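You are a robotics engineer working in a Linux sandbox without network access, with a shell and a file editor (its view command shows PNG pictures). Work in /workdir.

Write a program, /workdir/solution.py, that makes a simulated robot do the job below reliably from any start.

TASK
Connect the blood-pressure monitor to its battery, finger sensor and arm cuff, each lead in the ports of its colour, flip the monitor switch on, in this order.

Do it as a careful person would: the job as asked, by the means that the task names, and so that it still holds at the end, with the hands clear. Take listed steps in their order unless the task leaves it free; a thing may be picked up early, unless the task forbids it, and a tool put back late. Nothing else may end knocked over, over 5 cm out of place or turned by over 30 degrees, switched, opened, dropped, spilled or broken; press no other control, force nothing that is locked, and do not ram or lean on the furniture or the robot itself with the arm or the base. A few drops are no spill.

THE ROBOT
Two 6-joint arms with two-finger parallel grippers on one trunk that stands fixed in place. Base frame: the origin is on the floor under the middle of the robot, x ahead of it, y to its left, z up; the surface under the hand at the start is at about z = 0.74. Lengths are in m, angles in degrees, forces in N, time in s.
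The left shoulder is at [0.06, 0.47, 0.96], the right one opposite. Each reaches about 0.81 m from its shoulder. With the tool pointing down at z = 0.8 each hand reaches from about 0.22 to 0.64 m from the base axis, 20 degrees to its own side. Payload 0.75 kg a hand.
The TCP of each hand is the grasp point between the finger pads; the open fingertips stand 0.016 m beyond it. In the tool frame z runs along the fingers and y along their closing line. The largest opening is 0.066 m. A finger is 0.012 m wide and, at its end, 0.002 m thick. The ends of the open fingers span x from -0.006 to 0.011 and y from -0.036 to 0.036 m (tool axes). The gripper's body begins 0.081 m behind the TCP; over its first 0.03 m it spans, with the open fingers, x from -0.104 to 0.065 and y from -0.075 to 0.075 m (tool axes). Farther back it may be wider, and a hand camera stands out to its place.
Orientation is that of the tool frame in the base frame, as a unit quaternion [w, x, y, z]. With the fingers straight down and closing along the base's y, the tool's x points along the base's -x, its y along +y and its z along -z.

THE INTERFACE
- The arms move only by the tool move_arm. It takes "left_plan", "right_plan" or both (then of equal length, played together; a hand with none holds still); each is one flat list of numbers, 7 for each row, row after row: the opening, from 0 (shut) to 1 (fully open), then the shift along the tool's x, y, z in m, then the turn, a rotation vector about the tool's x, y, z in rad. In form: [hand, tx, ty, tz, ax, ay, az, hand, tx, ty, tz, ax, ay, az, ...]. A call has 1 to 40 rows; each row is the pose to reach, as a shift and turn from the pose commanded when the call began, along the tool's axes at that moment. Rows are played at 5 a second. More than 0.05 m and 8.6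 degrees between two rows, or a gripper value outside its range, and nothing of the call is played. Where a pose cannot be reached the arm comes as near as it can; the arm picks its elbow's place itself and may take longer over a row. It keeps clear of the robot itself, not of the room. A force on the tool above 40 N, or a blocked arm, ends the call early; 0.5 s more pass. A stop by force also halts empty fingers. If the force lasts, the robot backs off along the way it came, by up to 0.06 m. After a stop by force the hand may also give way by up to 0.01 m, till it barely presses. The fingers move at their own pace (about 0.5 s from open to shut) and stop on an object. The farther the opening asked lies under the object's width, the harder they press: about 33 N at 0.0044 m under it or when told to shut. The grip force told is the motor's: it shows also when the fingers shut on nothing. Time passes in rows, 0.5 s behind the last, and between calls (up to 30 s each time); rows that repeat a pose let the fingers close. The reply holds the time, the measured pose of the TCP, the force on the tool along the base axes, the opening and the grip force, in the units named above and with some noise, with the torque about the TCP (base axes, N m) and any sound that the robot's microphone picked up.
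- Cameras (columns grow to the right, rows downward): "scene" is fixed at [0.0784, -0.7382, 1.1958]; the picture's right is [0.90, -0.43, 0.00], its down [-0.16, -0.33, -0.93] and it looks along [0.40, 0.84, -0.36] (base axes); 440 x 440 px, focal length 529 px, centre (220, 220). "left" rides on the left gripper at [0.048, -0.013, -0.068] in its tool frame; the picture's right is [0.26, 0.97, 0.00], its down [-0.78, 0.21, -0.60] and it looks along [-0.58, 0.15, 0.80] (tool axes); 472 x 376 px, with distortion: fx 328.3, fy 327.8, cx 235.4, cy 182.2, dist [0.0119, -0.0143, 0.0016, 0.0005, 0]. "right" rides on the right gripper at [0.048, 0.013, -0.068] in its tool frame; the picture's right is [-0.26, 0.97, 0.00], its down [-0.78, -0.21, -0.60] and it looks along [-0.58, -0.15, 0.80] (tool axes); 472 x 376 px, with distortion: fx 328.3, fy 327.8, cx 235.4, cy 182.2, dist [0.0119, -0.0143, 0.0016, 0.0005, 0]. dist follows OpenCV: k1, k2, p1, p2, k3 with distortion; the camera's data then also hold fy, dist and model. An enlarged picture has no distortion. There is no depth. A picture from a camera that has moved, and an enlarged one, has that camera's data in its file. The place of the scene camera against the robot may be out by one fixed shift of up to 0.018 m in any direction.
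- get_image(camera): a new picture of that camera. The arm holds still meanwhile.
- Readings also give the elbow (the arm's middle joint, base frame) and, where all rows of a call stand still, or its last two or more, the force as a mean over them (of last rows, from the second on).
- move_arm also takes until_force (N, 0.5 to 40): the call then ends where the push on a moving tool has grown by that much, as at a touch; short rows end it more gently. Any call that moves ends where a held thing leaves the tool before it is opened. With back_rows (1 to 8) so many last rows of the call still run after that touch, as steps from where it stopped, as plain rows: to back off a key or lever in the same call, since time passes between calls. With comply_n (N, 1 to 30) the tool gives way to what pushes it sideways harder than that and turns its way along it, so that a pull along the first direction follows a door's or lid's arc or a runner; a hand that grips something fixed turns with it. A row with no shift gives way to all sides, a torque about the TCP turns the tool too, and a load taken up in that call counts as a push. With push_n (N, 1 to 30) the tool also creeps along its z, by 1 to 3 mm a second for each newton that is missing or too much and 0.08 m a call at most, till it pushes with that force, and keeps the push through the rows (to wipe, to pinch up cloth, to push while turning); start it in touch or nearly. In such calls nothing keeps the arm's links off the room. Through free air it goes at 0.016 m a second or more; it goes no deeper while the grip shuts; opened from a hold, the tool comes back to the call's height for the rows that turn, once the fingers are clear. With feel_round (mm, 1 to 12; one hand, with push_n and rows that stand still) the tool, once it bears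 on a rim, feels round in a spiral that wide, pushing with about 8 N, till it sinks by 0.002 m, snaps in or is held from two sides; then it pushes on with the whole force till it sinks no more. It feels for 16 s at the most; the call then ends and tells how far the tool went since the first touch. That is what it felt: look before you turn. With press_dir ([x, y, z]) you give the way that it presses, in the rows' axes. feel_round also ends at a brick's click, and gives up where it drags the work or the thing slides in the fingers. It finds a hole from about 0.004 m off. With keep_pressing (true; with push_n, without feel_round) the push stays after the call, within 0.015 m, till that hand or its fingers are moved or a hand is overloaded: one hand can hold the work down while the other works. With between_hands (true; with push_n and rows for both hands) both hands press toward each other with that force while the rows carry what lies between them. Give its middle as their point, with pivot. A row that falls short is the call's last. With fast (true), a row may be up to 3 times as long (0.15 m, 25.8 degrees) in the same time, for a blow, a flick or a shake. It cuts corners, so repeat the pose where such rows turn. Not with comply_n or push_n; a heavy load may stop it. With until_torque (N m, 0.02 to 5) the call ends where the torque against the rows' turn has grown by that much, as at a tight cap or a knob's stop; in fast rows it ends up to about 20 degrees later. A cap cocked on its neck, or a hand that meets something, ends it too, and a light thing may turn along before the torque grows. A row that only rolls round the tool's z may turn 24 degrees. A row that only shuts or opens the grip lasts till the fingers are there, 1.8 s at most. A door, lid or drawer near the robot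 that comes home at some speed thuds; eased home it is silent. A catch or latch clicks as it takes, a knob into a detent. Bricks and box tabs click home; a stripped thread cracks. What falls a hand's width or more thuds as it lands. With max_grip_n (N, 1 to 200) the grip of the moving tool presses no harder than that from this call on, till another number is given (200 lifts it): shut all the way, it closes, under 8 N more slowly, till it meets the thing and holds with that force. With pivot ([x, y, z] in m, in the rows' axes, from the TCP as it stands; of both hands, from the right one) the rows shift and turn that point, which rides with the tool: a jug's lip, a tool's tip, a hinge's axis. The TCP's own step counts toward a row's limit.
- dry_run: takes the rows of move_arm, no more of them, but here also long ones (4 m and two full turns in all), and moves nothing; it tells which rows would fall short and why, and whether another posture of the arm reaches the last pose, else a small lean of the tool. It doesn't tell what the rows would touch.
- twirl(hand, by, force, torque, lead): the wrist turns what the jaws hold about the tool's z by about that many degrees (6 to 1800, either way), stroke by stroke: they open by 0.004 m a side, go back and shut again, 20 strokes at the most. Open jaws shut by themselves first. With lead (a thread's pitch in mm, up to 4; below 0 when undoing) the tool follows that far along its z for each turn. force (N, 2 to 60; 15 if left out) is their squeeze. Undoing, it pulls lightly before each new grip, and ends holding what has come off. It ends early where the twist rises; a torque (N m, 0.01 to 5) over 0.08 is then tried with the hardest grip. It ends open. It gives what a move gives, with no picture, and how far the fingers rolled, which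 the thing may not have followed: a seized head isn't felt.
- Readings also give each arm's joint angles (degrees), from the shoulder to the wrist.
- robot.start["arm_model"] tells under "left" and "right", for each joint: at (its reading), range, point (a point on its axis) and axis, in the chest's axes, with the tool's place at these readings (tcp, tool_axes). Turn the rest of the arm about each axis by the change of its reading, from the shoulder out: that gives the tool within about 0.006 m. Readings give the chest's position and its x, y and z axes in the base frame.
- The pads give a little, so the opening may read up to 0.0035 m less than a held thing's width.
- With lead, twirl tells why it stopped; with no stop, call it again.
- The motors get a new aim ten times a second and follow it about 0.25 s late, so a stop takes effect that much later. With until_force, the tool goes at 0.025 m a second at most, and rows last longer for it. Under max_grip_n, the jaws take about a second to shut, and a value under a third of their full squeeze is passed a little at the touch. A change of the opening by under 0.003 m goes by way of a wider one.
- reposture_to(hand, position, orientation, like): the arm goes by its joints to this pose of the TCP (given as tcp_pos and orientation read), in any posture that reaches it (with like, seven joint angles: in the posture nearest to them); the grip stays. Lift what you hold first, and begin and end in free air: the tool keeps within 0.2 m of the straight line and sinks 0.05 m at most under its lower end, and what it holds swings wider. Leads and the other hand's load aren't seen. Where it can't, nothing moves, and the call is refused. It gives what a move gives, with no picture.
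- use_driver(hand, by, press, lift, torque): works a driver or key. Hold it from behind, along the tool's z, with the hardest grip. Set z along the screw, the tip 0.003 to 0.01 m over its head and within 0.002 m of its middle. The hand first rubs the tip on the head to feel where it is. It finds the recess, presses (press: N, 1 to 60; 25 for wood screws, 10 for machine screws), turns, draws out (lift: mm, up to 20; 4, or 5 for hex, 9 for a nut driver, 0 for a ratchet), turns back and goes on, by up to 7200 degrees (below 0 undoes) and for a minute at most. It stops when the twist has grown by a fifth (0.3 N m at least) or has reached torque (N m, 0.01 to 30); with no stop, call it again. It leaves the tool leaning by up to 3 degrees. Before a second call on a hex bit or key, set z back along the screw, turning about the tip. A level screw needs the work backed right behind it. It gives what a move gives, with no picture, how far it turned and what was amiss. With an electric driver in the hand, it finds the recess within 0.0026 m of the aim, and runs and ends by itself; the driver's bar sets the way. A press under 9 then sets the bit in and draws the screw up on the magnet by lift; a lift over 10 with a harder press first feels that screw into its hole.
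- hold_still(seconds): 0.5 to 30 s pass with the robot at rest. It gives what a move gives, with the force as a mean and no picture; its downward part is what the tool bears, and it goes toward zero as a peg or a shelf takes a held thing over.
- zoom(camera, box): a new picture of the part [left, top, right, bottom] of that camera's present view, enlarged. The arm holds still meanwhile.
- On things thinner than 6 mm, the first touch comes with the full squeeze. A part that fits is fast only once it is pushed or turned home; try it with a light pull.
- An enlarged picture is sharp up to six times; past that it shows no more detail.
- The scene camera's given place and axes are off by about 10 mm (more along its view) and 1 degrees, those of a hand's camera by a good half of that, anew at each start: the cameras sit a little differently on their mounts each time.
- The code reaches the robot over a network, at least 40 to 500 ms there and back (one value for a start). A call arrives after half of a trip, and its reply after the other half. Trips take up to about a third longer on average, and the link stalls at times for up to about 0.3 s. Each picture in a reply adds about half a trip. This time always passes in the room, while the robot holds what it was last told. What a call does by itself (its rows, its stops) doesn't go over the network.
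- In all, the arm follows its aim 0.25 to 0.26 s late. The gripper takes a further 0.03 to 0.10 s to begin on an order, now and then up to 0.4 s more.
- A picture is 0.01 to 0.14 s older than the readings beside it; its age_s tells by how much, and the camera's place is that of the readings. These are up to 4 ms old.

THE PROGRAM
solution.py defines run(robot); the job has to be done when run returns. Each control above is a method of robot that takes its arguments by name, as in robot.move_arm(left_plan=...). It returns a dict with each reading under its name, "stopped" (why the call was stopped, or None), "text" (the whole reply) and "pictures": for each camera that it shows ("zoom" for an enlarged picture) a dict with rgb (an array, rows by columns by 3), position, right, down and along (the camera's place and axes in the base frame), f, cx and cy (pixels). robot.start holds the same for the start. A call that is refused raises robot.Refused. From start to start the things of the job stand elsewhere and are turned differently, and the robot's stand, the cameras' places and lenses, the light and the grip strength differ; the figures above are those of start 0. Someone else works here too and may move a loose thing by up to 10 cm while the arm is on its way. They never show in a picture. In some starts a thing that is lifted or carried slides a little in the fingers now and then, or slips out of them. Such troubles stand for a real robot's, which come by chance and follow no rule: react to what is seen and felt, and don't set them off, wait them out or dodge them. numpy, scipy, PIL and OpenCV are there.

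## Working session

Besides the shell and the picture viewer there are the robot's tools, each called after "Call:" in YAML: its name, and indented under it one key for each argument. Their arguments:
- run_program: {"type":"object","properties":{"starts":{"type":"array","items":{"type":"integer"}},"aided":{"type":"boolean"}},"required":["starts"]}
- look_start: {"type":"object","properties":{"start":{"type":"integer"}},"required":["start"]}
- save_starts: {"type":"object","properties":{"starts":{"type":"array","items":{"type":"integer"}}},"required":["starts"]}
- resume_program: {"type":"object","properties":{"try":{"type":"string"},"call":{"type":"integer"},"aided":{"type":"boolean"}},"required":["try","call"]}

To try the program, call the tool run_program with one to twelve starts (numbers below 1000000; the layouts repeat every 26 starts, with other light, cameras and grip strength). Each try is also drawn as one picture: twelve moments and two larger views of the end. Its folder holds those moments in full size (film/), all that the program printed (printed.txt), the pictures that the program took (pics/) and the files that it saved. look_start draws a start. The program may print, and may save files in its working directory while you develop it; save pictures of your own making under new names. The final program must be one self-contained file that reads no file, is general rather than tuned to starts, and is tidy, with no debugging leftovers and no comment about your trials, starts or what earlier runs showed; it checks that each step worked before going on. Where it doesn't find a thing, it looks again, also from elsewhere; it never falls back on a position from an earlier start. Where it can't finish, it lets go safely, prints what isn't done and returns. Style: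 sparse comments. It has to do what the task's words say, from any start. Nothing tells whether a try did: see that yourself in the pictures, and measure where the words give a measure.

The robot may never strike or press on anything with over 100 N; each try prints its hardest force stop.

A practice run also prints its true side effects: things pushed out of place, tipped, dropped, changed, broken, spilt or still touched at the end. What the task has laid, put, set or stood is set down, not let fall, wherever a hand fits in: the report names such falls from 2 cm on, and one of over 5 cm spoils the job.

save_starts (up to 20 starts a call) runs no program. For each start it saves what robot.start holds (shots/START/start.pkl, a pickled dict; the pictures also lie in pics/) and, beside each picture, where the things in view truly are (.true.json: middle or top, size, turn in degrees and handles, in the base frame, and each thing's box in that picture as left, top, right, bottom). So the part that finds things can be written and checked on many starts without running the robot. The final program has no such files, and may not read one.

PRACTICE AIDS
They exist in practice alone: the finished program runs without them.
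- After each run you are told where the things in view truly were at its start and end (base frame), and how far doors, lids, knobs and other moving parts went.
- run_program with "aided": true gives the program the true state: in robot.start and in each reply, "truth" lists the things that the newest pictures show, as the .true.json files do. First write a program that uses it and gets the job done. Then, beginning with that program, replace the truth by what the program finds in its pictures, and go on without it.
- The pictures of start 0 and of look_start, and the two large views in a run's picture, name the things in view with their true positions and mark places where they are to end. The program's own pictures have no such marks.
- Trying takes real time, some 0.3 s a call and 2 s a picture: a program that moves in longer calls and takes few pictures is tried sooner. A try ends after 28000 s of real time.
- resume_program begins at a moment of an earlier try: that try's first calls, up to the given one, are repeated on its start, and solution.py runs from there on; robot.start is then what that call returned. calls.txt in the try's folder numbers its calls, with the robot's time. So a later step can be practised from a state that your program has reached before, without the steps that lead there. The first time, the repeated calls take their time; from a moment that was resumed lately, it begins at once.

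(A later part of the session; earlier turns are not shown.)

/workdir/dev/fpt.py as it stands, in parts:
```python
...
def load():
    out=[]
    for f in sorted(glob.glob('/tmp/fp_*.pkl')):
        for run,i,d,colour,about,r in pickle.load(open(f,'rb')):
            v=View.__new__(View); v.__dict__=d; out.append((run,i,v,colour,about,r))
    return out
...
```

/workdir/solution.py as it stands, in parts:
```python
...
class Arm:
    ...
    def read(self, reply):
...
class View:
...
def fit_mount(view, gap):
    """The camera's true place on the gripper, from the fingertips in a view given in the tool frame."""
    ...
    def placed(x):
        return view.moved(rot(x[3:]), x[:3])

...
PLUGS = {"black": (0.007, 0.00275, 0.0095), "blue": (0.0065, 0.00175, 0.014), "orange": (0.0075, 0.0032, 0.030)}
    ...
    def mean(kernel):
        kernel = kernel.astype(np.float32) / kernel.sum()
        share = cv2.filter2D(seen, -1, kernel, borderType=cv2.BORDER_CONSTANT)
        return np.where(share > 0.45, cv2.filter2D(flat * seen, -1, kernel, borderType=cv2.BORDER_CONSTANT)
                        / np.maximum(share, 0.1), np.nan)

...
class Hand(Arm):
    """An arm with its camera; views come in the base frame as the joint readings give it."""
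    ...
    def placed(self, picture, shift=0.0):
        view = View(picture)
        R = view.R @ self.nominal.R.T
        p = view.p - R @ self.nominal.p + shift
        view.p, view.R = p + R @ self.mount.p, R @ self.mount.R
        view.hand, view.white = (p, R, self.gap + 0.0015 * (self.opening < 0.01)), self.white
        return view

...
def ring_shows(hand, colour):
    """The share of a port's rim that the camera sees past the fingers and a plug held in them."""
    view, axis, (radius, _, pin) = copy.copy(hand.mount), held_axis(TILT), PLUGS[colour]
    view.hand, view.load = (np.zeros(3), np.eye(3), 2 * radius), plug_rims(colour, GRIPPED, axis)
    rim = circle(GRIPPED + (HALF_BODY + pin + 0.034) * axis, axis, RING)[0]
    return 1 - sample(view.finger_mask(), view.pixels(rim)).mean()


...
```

```bash
cd /workdir/dev; cat > m5.py <<'EOF'
import sys,pickle,numpy as np,os
g={}; exec(open('/workdir/solution.py').read().split('# ---- dev only')[0],g); globals().update(g)
np.set_printoptions(precision=0,suppress=True,linewidth=200)
rows=[]
for s in range(100,180):
    class R: pass
    rb=R(); rb.start=pickle.load(open(f'/workdir/shots/{s}/start.pkl','rb'))
    for side in ('left','right'):
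        h=Hand(rb,side); pic=rb.start['pictures'][side]; v=h.placed(pic); v.p,v.R=h.nominal.p,h.nominal.R
        h.mount,share=fit_mount(v,h.gap); w=np.median(v.rgb[:100,140:330].reshape(-1,3),axis=0)
        gr=v.rgb.astype(float).mean(2); noise=np.median(np.abs(cv2.Laplacian(gr,-1)[:100,140:330]))
        rows.append(dict(s=s,side=side[0],d=(h.mount.p-h.nominal.p)*1e3*[1,h.sign,1],share=share,w=w,noise=noise,sharp=np.percentile(np.abs(cv2.Sobel(gr,-1,1,0)),99.7)/w.mean(),ring=min(ring_shows(h,c) for c in PLUGS),f=v.f))
pickle.dump(rows,open('mounts3.pkl','wb'))
def top(name,key,n=3):
    print(name,[(r['s'],r['side'],round(float(key(r)),2)) for r in sorted(rows,key=key)[:n]],[(r['s'],r['side'],round(float(key(r)),2)) for r in sorted(rows,key=key)[-n:]])
for k in range(3): top('xyz'[k],lambda r:r['d'][k])
top('share',lambda r:r['share']); top('bright',lambda r:r['w'].mean()); top('cast',lambda r:(r['w'][0]-r['w'][2])/r['w'].mean()); top('noise',lambda r:r['noise']/r['w'].mean()*100); top('sharp',lambda r:r['sharp']); top('ring',lambda r:r['ring']); top('f',lambda r:r['f'])
EOF
python3 m5.py
```

```text
x [(165, 'r', -13.37), (176, 'r', -12.22), (155, 'r', -10.35)] [(166, 'r', 10.33), (179, 'l', 10.81), (148, 'r', 15.5)]
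y [(103, 'l', -11.36), (177, 'l', -10.64), (166, 'r', -9.37)] [(162, 'l', 7.7), (167, 'r', 8.53), (135, 'l', 8.64)]
z [(179, 'l', -20.14), (121, 'l', -16.63), (166, 'r', -14.08)] [(165, 'r', 13.54), (112, 'r', 15.2), (136, 'l', 17.13)]
share [(157, 'r', 0.23), (176, 'r', 0.82), (177, 'r', 0.82)] [(170, 'r', 1.0), (175, 'l', 1.0), (179, 'r', 1.0)]
bright [(132, 'r', 65.0), (115, 'r', 65.33), (173, 'r', 65.33)] [(139, 'l', 117.0), (144, 'l', 118.67), (129, 'l', 119.0)]
cast [(116, 'r', -0.26), (134, 'r', -0.24), (116, 'l', -0.2)] [(160, 'l', 0.14), (168, 'l', 0.15), (107, 'l', 0.16)]
noise [(172, 'l', 1.88), (143, 'r', 1.91), (110, 'l', 1.94)] [(132, 'r', 3.08), (127, 'r', 3.08), (109, 'l', 3.32)]
sharp [(157, 'r', 2.08), (126, 'r', 2.16), (156, 'r', 2.26)] [(120, 'r', 4.07), (134, 'r', 4.23), (121, 'l', 4.4)]
ring [(103, 'l', 0.0), (177, 'l', 0.0), (140, 'l', 0.0)] [(178, 'l', 0.42), (162, 'l', 0.43), (161, 'r', 0.43)]
f [(100, 'l', 328.3), (100, 'r', 328.3), (101, 'l', 328.3)] [(178, 'r', 328.3), (179, 'l', 328.3), (179, 'r', 328.3)]
```

```bash
cd /workdir; ls; ls dev; wc -l dev/main.py dev/lib_*.py
```

```text
__pycache__
dev
pics
runs
shots
solution.py
start0
a1.py
a2.py
a3.py
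a4.py
a5.py
ab.pkl
base.py
col.py
cv.py
dr.py
ds.py
ds016.pkl
dsl.py
e1.py
e5.py
f1.py
f2.py
f3.py
f4.py
f5.py
f6.py
f7.py
fpt.py
g1.py
g2.py
g3.py
g4.py
g5.py
g6.py
g7.py
h1.py
h2.py
h3.py
h4.py
h5.py
h6.py
h7.py
h8.py
hh.py
hook.sh
hx.py
ins.py
j1.py
k1.py
k2.py
k3.py
lastpics.py
lay.py
lib_hand.py
lib_motion.py
lib_motion_v4.py
lib_motion_v8.py
lib_vision.py
lib_vision_v3.py
lib_vision_v5.py
lib_vision_v8.py
m.png
m0.png
m1.png
m1.py
m2.png
m2.py
m3.py
m4.png
m4.py
m5.py
m8.png
mA.png
main.py
main_v2.py
main_v3.py
main_v4.py
main_v5.py
main_v6.py
main_v7.py
main_v8.py
mk.sh
mont.py
mounts.pkl
mounts2.pkl
mounts3.pkl
newfit.py
o1.py
o2.py
o3.py
o4.py
off.py
p1.py
pp.py
q1.py
q2.py
r1.py
r2.py
r3.py
r4.py
r5.py
rec.py
replay.py
rs.py
s1.py
s2.py
sl.py
sn.py
summ.py
sv.py
t1.py
t2.py
t3.py
t4.py
t5.py
t6.py
top.py
tp.py
tr.py
tx.py
util.py
v1.py
v2.py
v3.py
v4.py
x1.py
   802 dev/main.py
    65 dev/lib_hand.py
   292 dev/lib_motion.py
   266 dev/lib_motion_v4.py
   291 dev/lib_motion_v8.py
   459 dev/lib_vision.py
   412 dev/lib_vision_v3.py
   428 dev/lib_vision_v5.py
   442 dev/lib_vision_v8.py
  3457 total
```

```bash
cd /workdir; cat dev/lib_motion.py dev/lib_vision.py
```

```text
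import copy
import itertools
from contextlib import suppress

import numpy as np
import cv2
from scipy.linalg import block_diag
from scipy.ndimage import gaussian_filter, gaussian_filter1d, map_coordinates
from scipy.optimize import least_squares, nnls

TABLE = 0.74
UP = np.array([0.0, 0.0, 1.0])
MAX_GAP = 0.066
NEAR = 0.005


def unit(v):
    v = np.asarray(v, float)
    return v / np.linalg.norm(v, axis=-1, keepdims=True)


def rot(v):
    return cv2.Rodrigues(np.asarray(v, float))[0]


def rotvec(R):
    return cv2.Rodrigues(np.asarray(R, float))[0].ravel()


def orthonormal(M):
    u, _, v = np.linalg.svd(np.asarray(M, float))
    return u @ v


def heading(yaw):
    return np.array([np.cos(yaw), np.sin(yaw), 0.0])


def yaw_of(v):
    return float(np.arctan2(v[1], v[0]))


def wrap(a):
    return (a + np.pi) % (2 * np.pi) - np.pi


def attitude(yaw, tilt):
    """Tool axes with the fingers leaning from straight down toward the heading."""
    return rot(UP * yaw) @ rot([0, -tilt, 0]) @ np.diag([-1.0, 1.0, -1.0])


class Failed(Exception):
    pass


class OutOfReach(Failed):
    pass


class Kinematics:
    USED = [0, 1, 3, 4, 5, 6]

    def __init__(self, start, side):
        m = start["arm_model"][side]
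        C, o = np.array(start["chest axes"], float).T, np.array(start["chest position"])
        self.at = np.radians(m["at"])[self.USED]
        self.limits = np.radians(m["range"])[self.USED]
        self.points = np.array(m["point"])[self.USED] @ C.T + o
        self.axes = unit(np.array(m["axis"])[self.USED] @ C.T)
        self.p0, self.R0 = C @ m["tcp"] + o, orthonormal(C @ np.array(m["tool_axes"]).T)

    def forward(self, q):
        R, t, axes, points = np.eye(3), np.zeros(3), [], []
        for a, p, d in zip(self.axes, self.points, q - self.at):
            axes.append(R @ a)
            points.append(R @ p + t)
            r = rot(a * d)
            t, R = t + R @ (p - r @ p), R @ r
        p, axes = R @ self.p0 + t, np.array(axes)
        return p, R @ self.R0, np.vstack([np.cross(axes, p - np.array(points)).T, axes.T])

    def inverse(self, p, R, q):
        q = np.array(q, float)
        for _ in range(30):
            a, B, J = self.forward(q)
            e = np.r_[p - a, 0.2 * rotvec(R @ B.T)]
            if np.linalg.norm(e) < 1e-5:
                break
            J[3:] *= 0.2
            d = np.linalg.solve(J.T @ J + 1e-5 * np.eye(6), J.T @ e)
            q = np.clip(q + d * min(1, 0.3 / np.abs(d).max()), *self.limits.T)
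        return q, np.linalg.norm(e)


class Arm:
    """One arm, driven so that each joint's friction dead band is taken up in advance."""
    BAND = np.radians([0.2, 1.05, 0.5, 0.35, 0.3, 0.45])
    SAG = np.radians([0.0, -1.5, -0.15, 0.0, 0.0, 0.0])
    STIFFNESS = np.array([165.0, 265.0, 300.0, 70.0, 150.0, 20.0])

    def __init__(self, robot, side):
        self.robot, self.side = robot, side
        self.kin = Kinematics(robot.start, side)
        self.opening = 1.0
        self.heard, self.popped = "", False
        self.read(robot.start)
        self.lead_up, self.lead_down = self.SAG + self.BAND, self.SAG - self.BAND
        self.qc = self.q + self.lead(0)

    def read(self, reply):
        s = self.side
        w, *v = unit(reply[s + "_orientation"])
        self.p = np.array(reply[s + "_tcp_pos"], float)
        self.R = rot(2 * np.arctan2(np.linalg.norm(v), w) * unit(v))
        self.q = self.kin.inverse(self.p, self.R, np.radians(reply[s + "_joint angles"])[Kinematics.USED])[0]
        self.force = np.array(reply[s + "_wrist_force"], float)
        self.gap = reply[s + "_finger_gap"]
        sounds = " ".join(line for line in reply["text"].split("\n") if line.startswith("heard"))
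        self.heard += sounds
        self.popped |= "pop" in sounds

    def lead(self, way):
        return (self.lead_up + self.lead_down) / 2 + (self.lead_up - self.lead_down) / 2 * way

    def play(self, commands, **options):
        p0, R0, _ = self.kin.forward(self.qc)
        rows, last = [], self.qc
        for qc in commands:
            (a, A, _), (b, B, _) = self.kin.forward(last), self.kin.forward(qc)
            n = int(max(np.linalg.norm(b - a) / 0.045, np.linalg.norm(rotvec(A.T @ B)) / 0.14)) + 1
            for k in range(1, n + 1):
                p, R, _ = self.kin.forward(last + (qc - last) * k / n)
                rows.append([self.opening, *(R0.T @ (p - p0)), *rotvec(R0.T @ R)])
            last = qc
        reply = self.robot.move_arm(**{self.side + "_plan": np.ravel(rows).tolist()}, **options)
        self.read(reply)
        self.qc = last
        if "commanded pose is now the measured one" in reply["text"]:
            self.qc = self.q + self.lead(0)
        return reply

    def line(self, p, R, step, q=None):
        q = self.q if q is None else q
        p0, R0, _ = self.kin.forward(q)
        turn = rotvec(R0.T @ R)
        n = int(max(np.linalg.norm(p - p0) / step, np.linalg.norm(turn) / min(4 * step, 0.11))) + 1
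        path = []
        for k in range(1, n + 1):
            q, miss = self.kin.inverse(p0 + (p - p0) * k / n, R0 @ rot(turn * k / n), q)
            if miss > 1e-3 or abs(q[4]) < 0.06:
                return None
            path.append(q)
        return path

    def detour(self, p, R, step):
        """A stretched arm cannot swing its wrist through straight, so it draws back to do that."""
        inward = unit((self.kin.points[0] - p) * [1, 1, 0])
        for back in (0.05, 0.08, 0.11):
            shift, path = back * inward + 0.025 * UP, [self.q]
            for pose in ((self.p + shift, self.R), (p + shift, R), (p, R)):
                part = path and self.line(*pose, step, path[-1])
                path = part and path + part
            if path:
                return path[1:]
        return None

    def follow(self, path, learn=False, **options):
        for i in range(0, len(path), 24):
            before, part = self.q, path[i:i + 24]
            steps = np.diff([before] + part, axis=0)
            ways = np.clip(steps / np.radians(0.03), -1, 1)
            reply = self.play([q + self.lead(w) for q, w in zip(part, ways)], **options)
            if reply["stopped"]:
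                return reply
        if learn and not self.bearing():
            lag = self.qc - self.q
            self.lead_up += 0.7 * (ways[-1] >= 1) * (lag - self.lead_up)
            self.lead_down += 0.7 * (ways[-1] <= -1) * (lag - self.lead_down)
        return reply

    def bearing(self):
        return self.force[2] > 13

    def move(self, p, R=None, step=0.03, touching=False):
        p, R = np.asarray(p, float), self.R if R is None else R
        path = self.line(p, R, step)
        if path is None and step >= 0.008:
            path = self.detour(p, R, step)
            note('DETOUR', path is not None)  #D
        if path is None:
            raise OutOfReach("pose out of reach")
        if self.follow(path, learn=step <= 0.01 and not touching)["stopped"] and not touching:
            raise Failed("stopped on the way")

    def settle(self, p, tol=0.001, tries=2):
        """Fine positioning with the three big joints alone."""
        for _ in range(tries):
            if self.bearing():
                p = np.r_[p[:2], max(p[2], self.p[2] + 0.0005)]
            if np.linalg.norm(p - self.p) < tol:
                break
            J = self.kin.forward(self.q)[2][:3, :3]
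            dq = np.linalg.solve(J, p - self.p)
            dq[np.abs(dq) * np.linalg.norm(J, axis=0) < tol / 2] = 0
            self.follow([self.q + np.r_[dq, 0, 0, 0]], learn=True)

    def onward(self, q, point, shift, axis, way):
        """Turns of the three big joints, none against its way, that best shift a point of the tool."""
        weight = 4 * np.eye(3) - 3 * np.outer(axis, axis)
        _, R, J = self.kin.forward(q)
        J = J[:3, :3] + np.cross(J[3:, :3].T, R @ point).T
        return np.r_[way[:3] * nnls(weight @ J * way[:3], weight @ shift)[0], 0, 0, 0]

    def engage(self, point, goal, axis, way):
        """Bring a point of the tool toward a goal, leaving each big joint taken up in its way."""
        shift = goal - self.p - self.R @ point
        q = self.q + self.onward(self.q + self.onward(self.q, point, shift, axis, way) / 2, point, shift, axis, way)
        qc = np.r_[(q + self.lead(way))[:3], self.qc[3:]]
        self.play([self.qc + (qc - self.qc) * k for k in (0.4, 0.8, 1)])
        error = 0.8 * np.r_[(q - self.q)[:3], 0, 0, 0]
        self.lead_up += error * (way > 0)
        self.lead_down += error * (way < 0)

    def creep(self, point, shift, axis, way):
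        """A small further step with joints that are already taken up."""
        return self.play([self.qc + self.onward(self.q, point, shift, axis, way)])

    def lean(self, p, R, way, force):
        """Step to a pose and bear on with a force, which the soft joints would otherwise deflect."""
        q = self.kin.inverse(p, R, self.q)[0]
        qc = q + self.lead(way) + self.kin.forward(q)[2][:3].T @ force / self.STIFFNESS
        return self.play([(self.qc + qc) / 2, qc])

    def relax(self):
        return self.play([(self.qc + self.q + self.lead(0)) / 2, self.q + self.lead(0)])

    def reposture(self, q):
        p, R, _ = self.kin.forward(q)
        turn = rotvec(R)
        half = np.linalg.norm(turn) / 2
        self.read(self.robot.reposture_to(hand=self.side, position=p.tolist(), like=np.degrees(np.insert(q, 2, 0)).tolist(),
                                          orientation=[np.cos(half), *(np.sin(half) * unit(turn))]))
        self.qc = self.kin.inverse(p, R, self.q)[0]

    def grip(self, gap, **options):
        self.opening = float(np.clip(gap / MAX_GAP, 0, 1))
        return self.play([self.qc] * 3, **options)


class View:
    def __init__(self, d):
        self.rgb = np.asarray(d["rgb"])
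        self.p = np.array(d["position"], float)
        self.R = orthonormal(np.array([d["right"], d["down"], d["along"]]).T)
        self.K = np.array([[d["f"], 0, d["cx"]], [0, d.get("fy", d["f"]), d["cy"]], [0, 0, 1.0]])
        self.dist = np.array(d.get("dist", np.zeros(5)), float)
        self.f = d["f"]
        self.white = self.hand = self.load = None

    def moved(self, R, shift):
        view = copy.copy(self)
        view.p, view.R = R @ self.p + shift, R @ self.R
        if self.hand:
            view.hand = R @ self.hand[0] + shift, R @ self.hand[1], self.hand[2]
        return view

    def finger_mask(self, in_front=False):
        """Where the fingers and their load show, or only the finger that stands in front of a thing between them."""
        p, R, gap = self.hand
        sides = [side for side in (-1, 1) if not in_front or side * (self.p - p) @ R[:, 1] > gap / 2]
        solids = [p + part @ R.T for side in sides for part in finger_parts(gap, side)]
        mask = np.zeros(self.rgb.shape[:2], np.uint8)
        for solid in solids + [self.load] * (self.load is not None):
            C = (solid - self.p) @ self.R
            ahead = C[:, 2] > NEAR
            C = np.vstack([C[ahead]] + [a + (b - a) * (a[2] - NEAR) / (a[2] - b[2]) for a in C[ahead] for b in C[~ahead]])
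            if len(C):
                uv = C[:, :2] / C[:, 2:] * self.f + self.K[:2, 2]
                cv2.fillConvexPoly(mask, cv2.convexHull(np.round(uv).astype(np.int32)), 1)
        return cv2.dilate(mask, np.ones((7, 7), np.uint8)).astype(np.float32)

    def pixels(self, P):
        C = (np.asarray(P, float).reshape(-1, 3) - self.p) @ self.R
        return cv2.projectPoints(C, np.zeros(3), np.zeros(3), self.K, self.dist)[0].reshape(-1, 2)

    def rays(self, uv):
        n = cv2.undistortPoints(np.asarray(uv, float).reshape(-1, 1, 2), self.K, self.dist).reshape(-1, 2)
        return np.c_[n, np.ones(len(n))] @ self.R.T

    def on_level(self, uv, z):
        d = self.rays(uv)
        return self.p + d * ((z - self.p[2]) / np.minimum(d[:, 2], -1e-3))[:, None]


def sample(image, uv):
    return map_coordinates(image, [uv[..., 1], uv[..., 0]], order=1, mode="nearest")


def inside(view, uv, margin=3):
    h, w = view.rgb.shape[:2]
    return (uv[..., 0] > margin) & (uv[..., 0] < w - 1 - margin) & (uv[..., 1] > margin) & (uv[..., 1] < h - 1 - margin)


def soften(r, strongly):
    """Residuals reshaped so that stray edges weigh little."""
    return np.sign(r) * np.sqrt(np.log1p(r * r) if strongly else 2 * np.hypot(1, r) - 2)


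def falling_edges(image, uv, normals, span):
    """Where the image falls most steeply along each normal, and how steeply."""
    s = np.arange(-span, span + 0.01, 0.25)
    profiles = sample(image, uv[:, None] + normals[:, None] * s[None, :, None])
    slope = -4 * gaussian_filter1d(profiles, 3, axis=1, order=1, mode="nearest")
    best = (slope * (1 - 0.4 * (s / span) ** 2)).argmax(1)
    return uv + normals * s[best][:, None], slope[np.arange(len(uv)), best]


def outward(view, points, tangents, away):
    uv = view.pixels(points)
    t = unit(view.pixels(points + 1e-4 * tangents) - uv)
    n = np.c_[t[:, 1], -t[:, 0]]
    return uv, n * np.sign(((view.pixels(points + 1e-4 * away) - uv) * n).sum(1))[:, None]


def seek(view, image, hidden, outline, centre, reach):
    """The ray to an outline's middle, after shifting the outline to where it fits the picture best."""
    scale = view.f / np.linalg.norm(centre - view.p)
    uv, normals = outward(view, *outline)
    r = np.arange(-reach, reach + 1e-4, 0.0006)
    shifts = np.stack(np.meshgrid(r, r), -1).reshape(-1, 1, 2)
    within, beyond = (uv + scale * (shifts + d * normals) for d in (-0.0009, 0.0009))
    seen = inside(view, beyond) & (sample(hidden, beyond) < 0.5) & (sample(hidden, within) < 0.5)
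    step = np.tanh((sample(image, within) - sample(image, beyond)) / 0.3)
    best = ((step * seen).sum(1) / (seen.sum(1) + 0.2 * len(uv))).argmax()
    return unit(view.rays(view.pixels(centre) + scale * shifts[best])[0])


def finger_corners(gap, side):
    """Outline of a fingertip in the tool frame: outer edge, tip, inner edge."""
    c = np.array([[11.9, 8.2, 0.4], [8.8, 1.75, 15.4], [8.6, 0.0, 15.4], [-1.0, -0.1, 15.1], [-8.2, 1.9, -4.9]]) * 1e-3
    c[:, 1] = side * (c[:, 1] + gap / 2)
    return c


def finger_parts(gap, side):
    """A finger's blade and the block at its root, each as corners in the tool frame."""
    c = finger_corners(gap, side)
    root = [c[1] + 4.5 * (c[0] - c[1]), c[3] + 4.2 * (c[4] - c[3]), c[2] + [0.0143, side * 0.0065, -0.068],
            [-0.02, side * (gap / 2 + 0.035), -0.06]]
    block = itertools.product((0.01, 0.0268), side * (gap / 2 + np.array([0.0057, 0.03])), (-0.065, -0.0466))
    return np.vstack([c, root]), np.array(list(block))


def finger_outline(gap):
    points, tangents, away = [], [], []
    for side in (-1, 1):
        c = finger_corners(gap, side)
        for a, b in ((c[0], c[1]), (c[2], c[3]), (c[3], c[4])):
            p = a + (b - a) * np.linspace(0.12, 0.88, 10)[:, None]
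            points.append(p)
            tangents.append(np.tile(unit(b - a), (10, 1)))
            away.append(p - (c[0] + c[4]) / 2)
< truncated lines 363-486 >
... [(s, t * (radius + 0.005), -0.1) for s in np.linspace(-0.012, 0.012, 4) for t in (-1, 1)]
    neck = [(s, t * 0.008, -0.08) for s in (-0.024, 0.022) for t in (-1, 1)]
    nose = [(s, 0, -0.03 if from_behind else -0.12) for s in (0.024, 0.028, 0.032, 0.036)]
    return np.array(body + tail + flank + neck + nose)


def find_plugs(view, colour, about=None):
    """Plugs lying on the table in a whole picture: (score, middle, axis), best first."""
    radius = PLUGS[colour][0]
    crossed = covered(view, colour) - view.finger_mask()
    image = np.clip(tint(view, colour) * 2 - 0.5, 0, 1) * (1 - covered(view, colour))
    thick = cv2.distanceTransform((image + crossed > 0.5).astype(np.uint8), cv2.DIST_L2, 5)
    v, u = np.nonzero((thick > 3) & (cv2.dilate(image, np.ones((5, 5), np.uint8)) > 0.5))
    if not len(u):
        return []
    spots = view.on_level(np.c_[u, v], TABLE + radius)
    size = thick[v, u] * ((spots - view.p) @ view.R[:, 2]) / view.f / radius
    spots = spots[(size > 0.6) & (size < 1.6) & (spots[:, 0] > 0.16) & (spots[:, 0] < 0.56) & (np.abs(spots[:, 1] - 0.02) < 0.41)]
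    spots = np.unique(np.round(spots / 0.0015), axis=0) * 0.0015
    if not len(spots):
        return []
    template = plug_template(colour, about is not None)
    yaws = np.radians(np.arange(0, 360, 7.5)) if about is None else about + np.radians(np.arange(-30, 31, 5))
    scores = []
    for yaw in yaws:
        offsets = template[:, :1] * heading(yaw) + template[:, 1:2] * heading(yaw + np.pi / 2)
        uv = view.pixels(spots[:, None] + offsets).reshape(len(spots), -1, 2)
        scores.append(sample(image, uv) @ template[:, 2] + 0.6 * sample(crossed, uv) @ np.maximum(template[:, 2], 0))
    scores, found, tried, taken = np.array(scores), [], [], []
    for i in np.argsort(-scores.max(0)):
        score = float(scores[:, i].max())
        if score < 1.0 or len(tried) > 7:
            break
        if any(np.linalg.norm(spots[i] - c) < 0.012 for c in tried):
            continue
        tried.append(spots[i])
        centre, axis, share = fit_plug(view, colour, spots[i], heading(yaws[scores[:, i].argmax()]))
        new = all(np.linalg.norm(spots[i] - spot) > 0.028 and np.linalg.norm(np.cross(centre - f[1], unit(centre - view.p))) > 0.011
                  for spot, f in zip(taken, found))
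        if new and score + share > 2.05 and abs(centre[2] - TABLE) < 0.03:
            taken.append(spots[i])
            found.append((score + share, centre, axis))
    return sorted(found, key=lambda f: -f[0])


def edge_field(view, scale):
    """Edge directions as doubled angles, of size near 1 on the crest of any clear edge."""
    log = cv2.GaussianBlur(np.log(view.rgb.astype(np.float32) + 14), (0, 0), 0.00013 * scale)
    field = ((cv2.Sobel(log, -1, 1, 0) + 1j * cv2.Sobel(log, -1, 0, 1)) ** 2).sum(2)
    size, window = np.abs(field), 2 * int(0.0005 * scale) + 1
    return field / (cv2.dilate(size, np.ones((window, window))) + 4 * np.median(size))


def crest(field, uv, normals):
    return (sample(field, uv) * (normals[..., 0] - 1j * normals[..., 1]) ** 2).real


def plug_edges(view, colour, centre, axis):
    """Points on a plug's rims and flanks as they show from behind, with tangents and outward directions."""
    radius, eye = PLUGS[colour][0], view.p - centre
    toward = unit(eye - (eye @ axis) * axis)
    graze = np.arccos(min(radius / (eye @ toward), 0.9))
    half = np.linspace(-1, 1, 16)
    # Angle round the axis, place along it and radius: front rim, rear rim, the sleeve's foot and its mouth, then flanks.
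    arcs = [(graze * np.linspace(-1, 1, 24), HALF_BODY, radius), (2.3 * np.linspace(-1, 1, 32), -HALF_BODY, radius),
            (1.6 * half, -0.0148, 0.00415), (1.5 * half[::2] + 0.1, -0.025, 0.0029), (1.3 * half[::2] + 0.09, -0.0252, 0.00205)]
    lines = [(k * graze, 0.011 * half[::2], radius) for k in (-1, 1)]
    lines += [(k * 1.6, -0.021 + 0.0035 * half[::3], 0.0034 + 0.00042 * half[::3]) for k in (-1, 1)]
    a, s, r = np.hstack([np.broadcast_arrays(*part) for part in arcs + lines])[..., None]
    out = np.cos(a) * toward + np.sin(a) * np.cross(axis, toward)
    tangents = np.where(np.arange(len(a))[:, None] < 88, np.cross(axis, out), axis)
    return centre + s * axis + r * out, tangents, out


def snap_plug(view, field, colour, centre, axis, guess, slack):
    """Draw a guess onto the nearest edges, held near the expected middle and axis."""
    (c, n), (side, top), sight = guess, across(axis), unit(centre - view.p)
    scale, s = view.f / np.linalg.norm(centre - view.p), np.linspace(-1, 1, 21)
    known = block_diag([side, np.cross(sight, side), sight], np.eye(2)) / slack[:, None]
    for span in (0.0008, 0.0006, 0.0004, 0.0004, 0.0003):
        points, tangents, away = plug_edges(view, colour, c, n)
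        uv, normals = outward(view, points, tangents, away)
        crests = crest(field, uv[:, None] + normals[:, None] * (s * span * scale)[:, None], normals[:, None])
        k = (crests * (1 - 0.4 * s ** 2)).argmax(1)
        weight = np.clip(crests[np.arange(len(k)), k], 0, 1) ** 0.5 * (np.abs(s[k]) < 1)
        moves = [*np.eye(3), np.cross(points - c, side), np.cross(top, points - c)]
        J = np.array([((view.pixels(points + 1e-4 * m) - uv) * normals).sum(1) for m in moves]).T / 1e-4 / scale
        x, back = np.zeros(5), known @ np.r_[centre - c, (axis - n) @ top, (axis - n) @ side]
        for _ in range(5):
            w = weight / np.hypot(0.00012, J @ x - s[k] * span)
            x = np.linalg.lstsq(np.vstack([J * w[:, None], known]), np.r_[s[k] * span * w, back], rcond=None)[0]
        c, n = c + x[:3], rot(x[4] * top - x[3] * side) @ n
    return c, n


def fit_close(view, colour, centre, axis, reach):
    """A plug's middle, axis and clarity in an enlarged picture; reach is sideways, upward, in distance, pitch and yaw."""
    distance, shown = np.linalg.norm(centre - view.p), 1 - view.finger_mask(in_front=True)
    field, (side, top), sight = edge_field(view, view.f / distance) * shown, across(axis), unit(centre - view.p)
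    blurred = np.pad(gaussian_filter(field, 0.0002 * view.f / distance), 300).astype(np.complex64)
    steps = (0.0004, 0.0004, 0.04 * distance, 0.025, 0.05)
    a, b, *others = (np.arange(-(r // step), r // step + 1) * step for r, step in zip(reach, steps))
    shifts = (a[:, None, None] * side + b[:, None] * unit(np.cross(sight, side))).reshape(-1, 3)

    def cells(uv):
        return np.round(uv).astype(int) @ [1, blurred.shape[1]]

    moves, guesses = cells(view.pixels(centre + shifts) - view.pixels(centre))[:, None], []
    for farther, pitch, yaw in itertools.product(*others):
        c, n = centre + farther * sight, rot(yaw * top - pitch * side) @ axis
        uv, normals = outward(view, *plug_edges(view, colour, c, n))
        scores = (blurred.take(cells(uv + 300) + moves, mode="clip") * (normals @ [1, -1j]) ** 2).real.sum(1)
        guesses.append((scores.max(), c + shifts[scores.argmax()] * (1 + farther / distance), n))
    guesses.sort(key=lambda g: -g[0])
    fits = [snap_plug(view, field, colour, centre, axis, g[1:], np.array(reach)) for g in guesses[:12]]
    edges = [outward(view, *plug_edges(view, colour, *fit)) for fit in fits]
    k = np.argmax([crest(field, *e).sum() for e in edges])
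    return *fits[k], crest(field, *edges[k]).mean() / max(sample(shown, edges[k][0]).mean(), 0.35)


RING = 0.014


def ring_tint(view, colour):
    if colour != "black":
        return tint(view, colour)
    return -np.log(cv2.GaussianBlur(view.rgb.astype(np.float32).max(2), (0, 0), 0.8) + 8)


def circle(centre, normal, radius, count=90):
    a = np.arange(count) * 2 * np.pi / count
    side, top = across(normal)
    out = np.cos(a)[:, None] * side + np.sin(a)[:, None] * top
    return centre + radius * out, np.cross(normal, out), out


def fit_ring(view, colour, centre, normal, spans=(0.004, 0.002, 0.001), turn_slack=0.3, slack=0.05, depth_slack=0.05):
    """Refine a port's middle and inward direction on the rim of its coloured ring."""
    image, hidden = ring_tint(view, colour), covered(view, colour)
    centre0, normal0 = centre, normal
    for span in spans:
        scale = view.f / np.linalg.norm(centre - view.p)
        points, tangents, away = circle(centre, normal, RING)
        uv, normals = outward(view, points, tangents, away)
        edges, steep = falling_edges(image, uv, normals, max(span * scale, 2))
        ok = inside(view, uv) & (sample(hidden, uv) < 0.5) & (steep > 0.02)
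        if ok.sum() < 15:
            return centre, normal, 0.0
        rays, turns = view.rays(edges[ok]), np.array(across(normal))

        def misfit(x):
            c, n = centre + x[:3], rot(x[3:] @ turns) @ normal
            hits = view.p + rays * ((c - view.p) @ n / (rays @ n))[:, None]
            off = np.linalg.norm(hits - c, axis=1) - RING
            return np.r_[soften(off / max(0.00005, 0.25 / scale), span <= 0.001), (c - centre0) / slack,
                         (c - centre0) @ normal0 / depth_slack, turns @ (n - normal0) / [turn_slack, min(turn_slack, 0.03)]]

        fit = least_squares(misfit, np.zeros(5), x_scale=[1e-3] * 3 + [0.05] * 2, max_nfev=25)
        centre, normal = centre + fit.x[:3], rot(fit.x[3:] @ turns) @ normal
    return centre, normal, float((np.abs(fit.fun[:ok.sum()]) < soften(2.5, span <= 0.001)).sum() / len(ok))


def find_rings(view, colour, near, normal, reach):
    """Ports of a colour within reach of a guess, on an upright face: (share of rim seen, middle, inward)."""
    side, top = across(normal)
    a, b = np.meshgrid(np.arange(-reach - 0.025, reach + 0.025, 0.001), np.arange(-0.09, 0.09, 0.001))
    wall = near + a[..., None] * side + b[..., None] * top
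    uv = view.pixels(wall).reshape(*a.shape, 2)
    seen = (inside(view, uv, 0) & (sample(view.finger_mask(), uv) < 0.5)).astype(np.float32)
    flat = sample(ring_tint(view, colour), uv).astype(np.float32)
    x, y = np.meshgrid(np.arange(-26, 27), np.arange(-26, 27))
    d, peaks = np.hypot(x, y), []

    def mean(kernel):
        kernel = kernel.astype(np.float32) / kernel.sum()
        share = cv2.filter2D(seen, -1, kernel, borderType=cv2.BORDER_CONSTANT)
        return np.where(share > 0.45, cv2.filter2D(flat * seen, -1, kernel, borderType=cv2.BORDER_CONSTANT)
                        / np.maximum(share, 0.1), np.nan)

    sectors = [np.abs(wrap(np.arctan2(y, x) - k * np.pi / 3)) < np.pi / 6 for k in range(6)]
    for r in (11, 12.5, 14, 16, 18):
        steps = np.array([mean(s & (d > 0.55 * r) & (d < 0.9 * r)) - mean(s & (d > 1.1 * r) & (d < 1.35 * r))
                          for s in sectors])
        known = np.isfinite(steps).sum(0)
        score = np.nansum(np.clip(steps, -0.4, 0.4), 0) / np.maximum(known, 5)
        for i, j in zip(*np.nonzero((score > 0.15) & (score == cv2.dilate(score, np.ones((15, 15)))))):
            peaks.append((score[i, j], view.p + (wall[i, j] - view.p) * RING / (r * 0.001)))
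    found, tried = [], []
    for _, guess in sorted(peaks, key=lambda p: -p[0]):
        if len(tried) > 7 or any(np.linalg.norm(unit(guess - view.p) - t) < 0.015 for t in tried):
            continue
        tried.append(unit(guess - view.p))
        centre, inward, share = fit_ring(view, colour, guess, normal, turn_slack=0.15)
        rim = view.pixels(circle(centre, inward, 1.25 * RING)[0])
        around = np.median([sample(view.rgb[..., k].astype(np.float32), rim) for k in range(3)], axis=1) / view.white
        plain = np.ptp(around) < 0.3 * around.max() and abs(centre[2] - near[2]) < 0.065
        if share > 0.5 and plain and all(np.linalg.norm(centre - c) > 0.03 for _, c, _ in found):
            found.append((share - 2 * abs(centre[2] - near[2]), centre, inward))
    return sorted(found, key=lambda f: -f[0])


def refind_ring(view, colour, centre, normal, reach, **slacks):
    ray = seek(view, ring_tint(view, colour), covered(view, colour), circle(centre, normal, RING, 60), centre, reach)
    return fit_ring(view, colour, view.p + ray * ((centre - view.p) @ normal) / (ray @ normal), normal, **slacks)


def ring_behind(view, colour, tip, axis, most):
    """How far behind a pin's tip its port's ring stands, and how clearly it shows there."""
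    image, hidden = ring_tint(view, colour), covered(view, colour)
    depths, scores = np.arange(0, most, 0.0005), []
    for depth in depths:
        within, beyond = (view.pixels(circle(tip - depth * axis, axis, RING + d, 180)[0]) for d in (-0.0006, 0.0006))
        seen = inside(view, beyond) & (sample(hidden, beyond) + sample(hidden, within) < 0.5)
        scores.append(np.tanh((sample(image, within) - sample(image, beyond)) / 0.3)[seen].sum() / (seen.sum() + 5))
    scores = gaussian_filter1d(scores, 2, mode="nearest")
    return depths[scores.argmax()], scores.max()


ROCKER = np.array([0.0107, 0.016, 0.0036])


def blobs(mask):
    outlines = cv2.findContours(mask.astype(np.uint8), cv2.RETR_EXTERNAL, cv2.CHAIN_APPROX_NONE)[0]
    return [c[:, 0] for c in sorted(outlines, key=cv2.contourArea, reverse=True)]


def find_rocker(view, height, yaw):
    """The green rocker: the middle of its top, its axes, and the end that bears the "I" (1, -1, or 0 if unread)."""
    rgb = cv2.GaussianBlur(view.rgb.astype(np.float32), (0, 0), 0.7) / view.white
    green = (rgb[..., 1] - rgb[..., [0, 2]].max(2)) / (rgb[..., 1] + 0.1)
    fits = (fit_rocker(view, green > least, height, yaw) for least in (0.2, 0.24, 0.28, 0.16))
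    return next((f for f in fits if f), None)


def fit_rocker(view, green, height, yaw):
    outlines = blobs(green)
    if not outlines:
        return None
    uv = outlines[0].astype(float)
    if len(uv) < 50 or not inside(view, uv).all():
        return None
    a = np.arange(36) * np.pi / 18
    ways = np.c_[np.cos(a), np.sin(a)]
    corners = np.array([[i, j, m] for i in (-1, 1) for j in (-1, 1) for m in (-1, 1)]) * (ROCKER - 0.0008)

    def axes(x):
        return rot(UP * x[3]) @ rot([x[4], x[5], 0])

    def misfit(x):
        extent = (view.pixels(x[:3] + corners @ axes(x).T) @ ways.T).max(0)
        off = (extent - (uv @ ways.T).max(0) - 0.5) * np.linalg.norm(x[:3] - view.p) / view.f + 0.0008
        return np.r_[off, 0.002 * x[5]]

    fit = least_squares(misfit, np.r_[view.on_level(uv.mean(0)[None], height)[0], yaw, 0, 0], x_scale=[1e-3] * 3 + [0.05] * 3)
    if np.std(fit.fun) > 0.0005:
        return None
    R = axes(fit.x)
    top = fit.x[:3] + ROCKER[2] * R[:, 2]
    face = cv2.erode(cv2.fillConvexPoly(np.zeros(green.shape, np.uint8), cv2.convexHull(outlines[0]), 1), np.ones((5, 5)))
    v, u = np.nonzero(face & (view.rgb[..., 0] > view.white[0]))
    if len(u) < 40:
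        return top, R, 0
    rays = view.rays(np.c_[u, v])
    along = (view.p - top + rays * ((top - view.p) @ R[:, 2] / (rays @ R[:, 2]))[:, None]) @ R[:, 1]
    marks = along[along < 0], along[along > 0]
    return top, R, np.sign(marks[0].std() - marks[1].std()) if min(map(len, marks)) > 10 else 0
```

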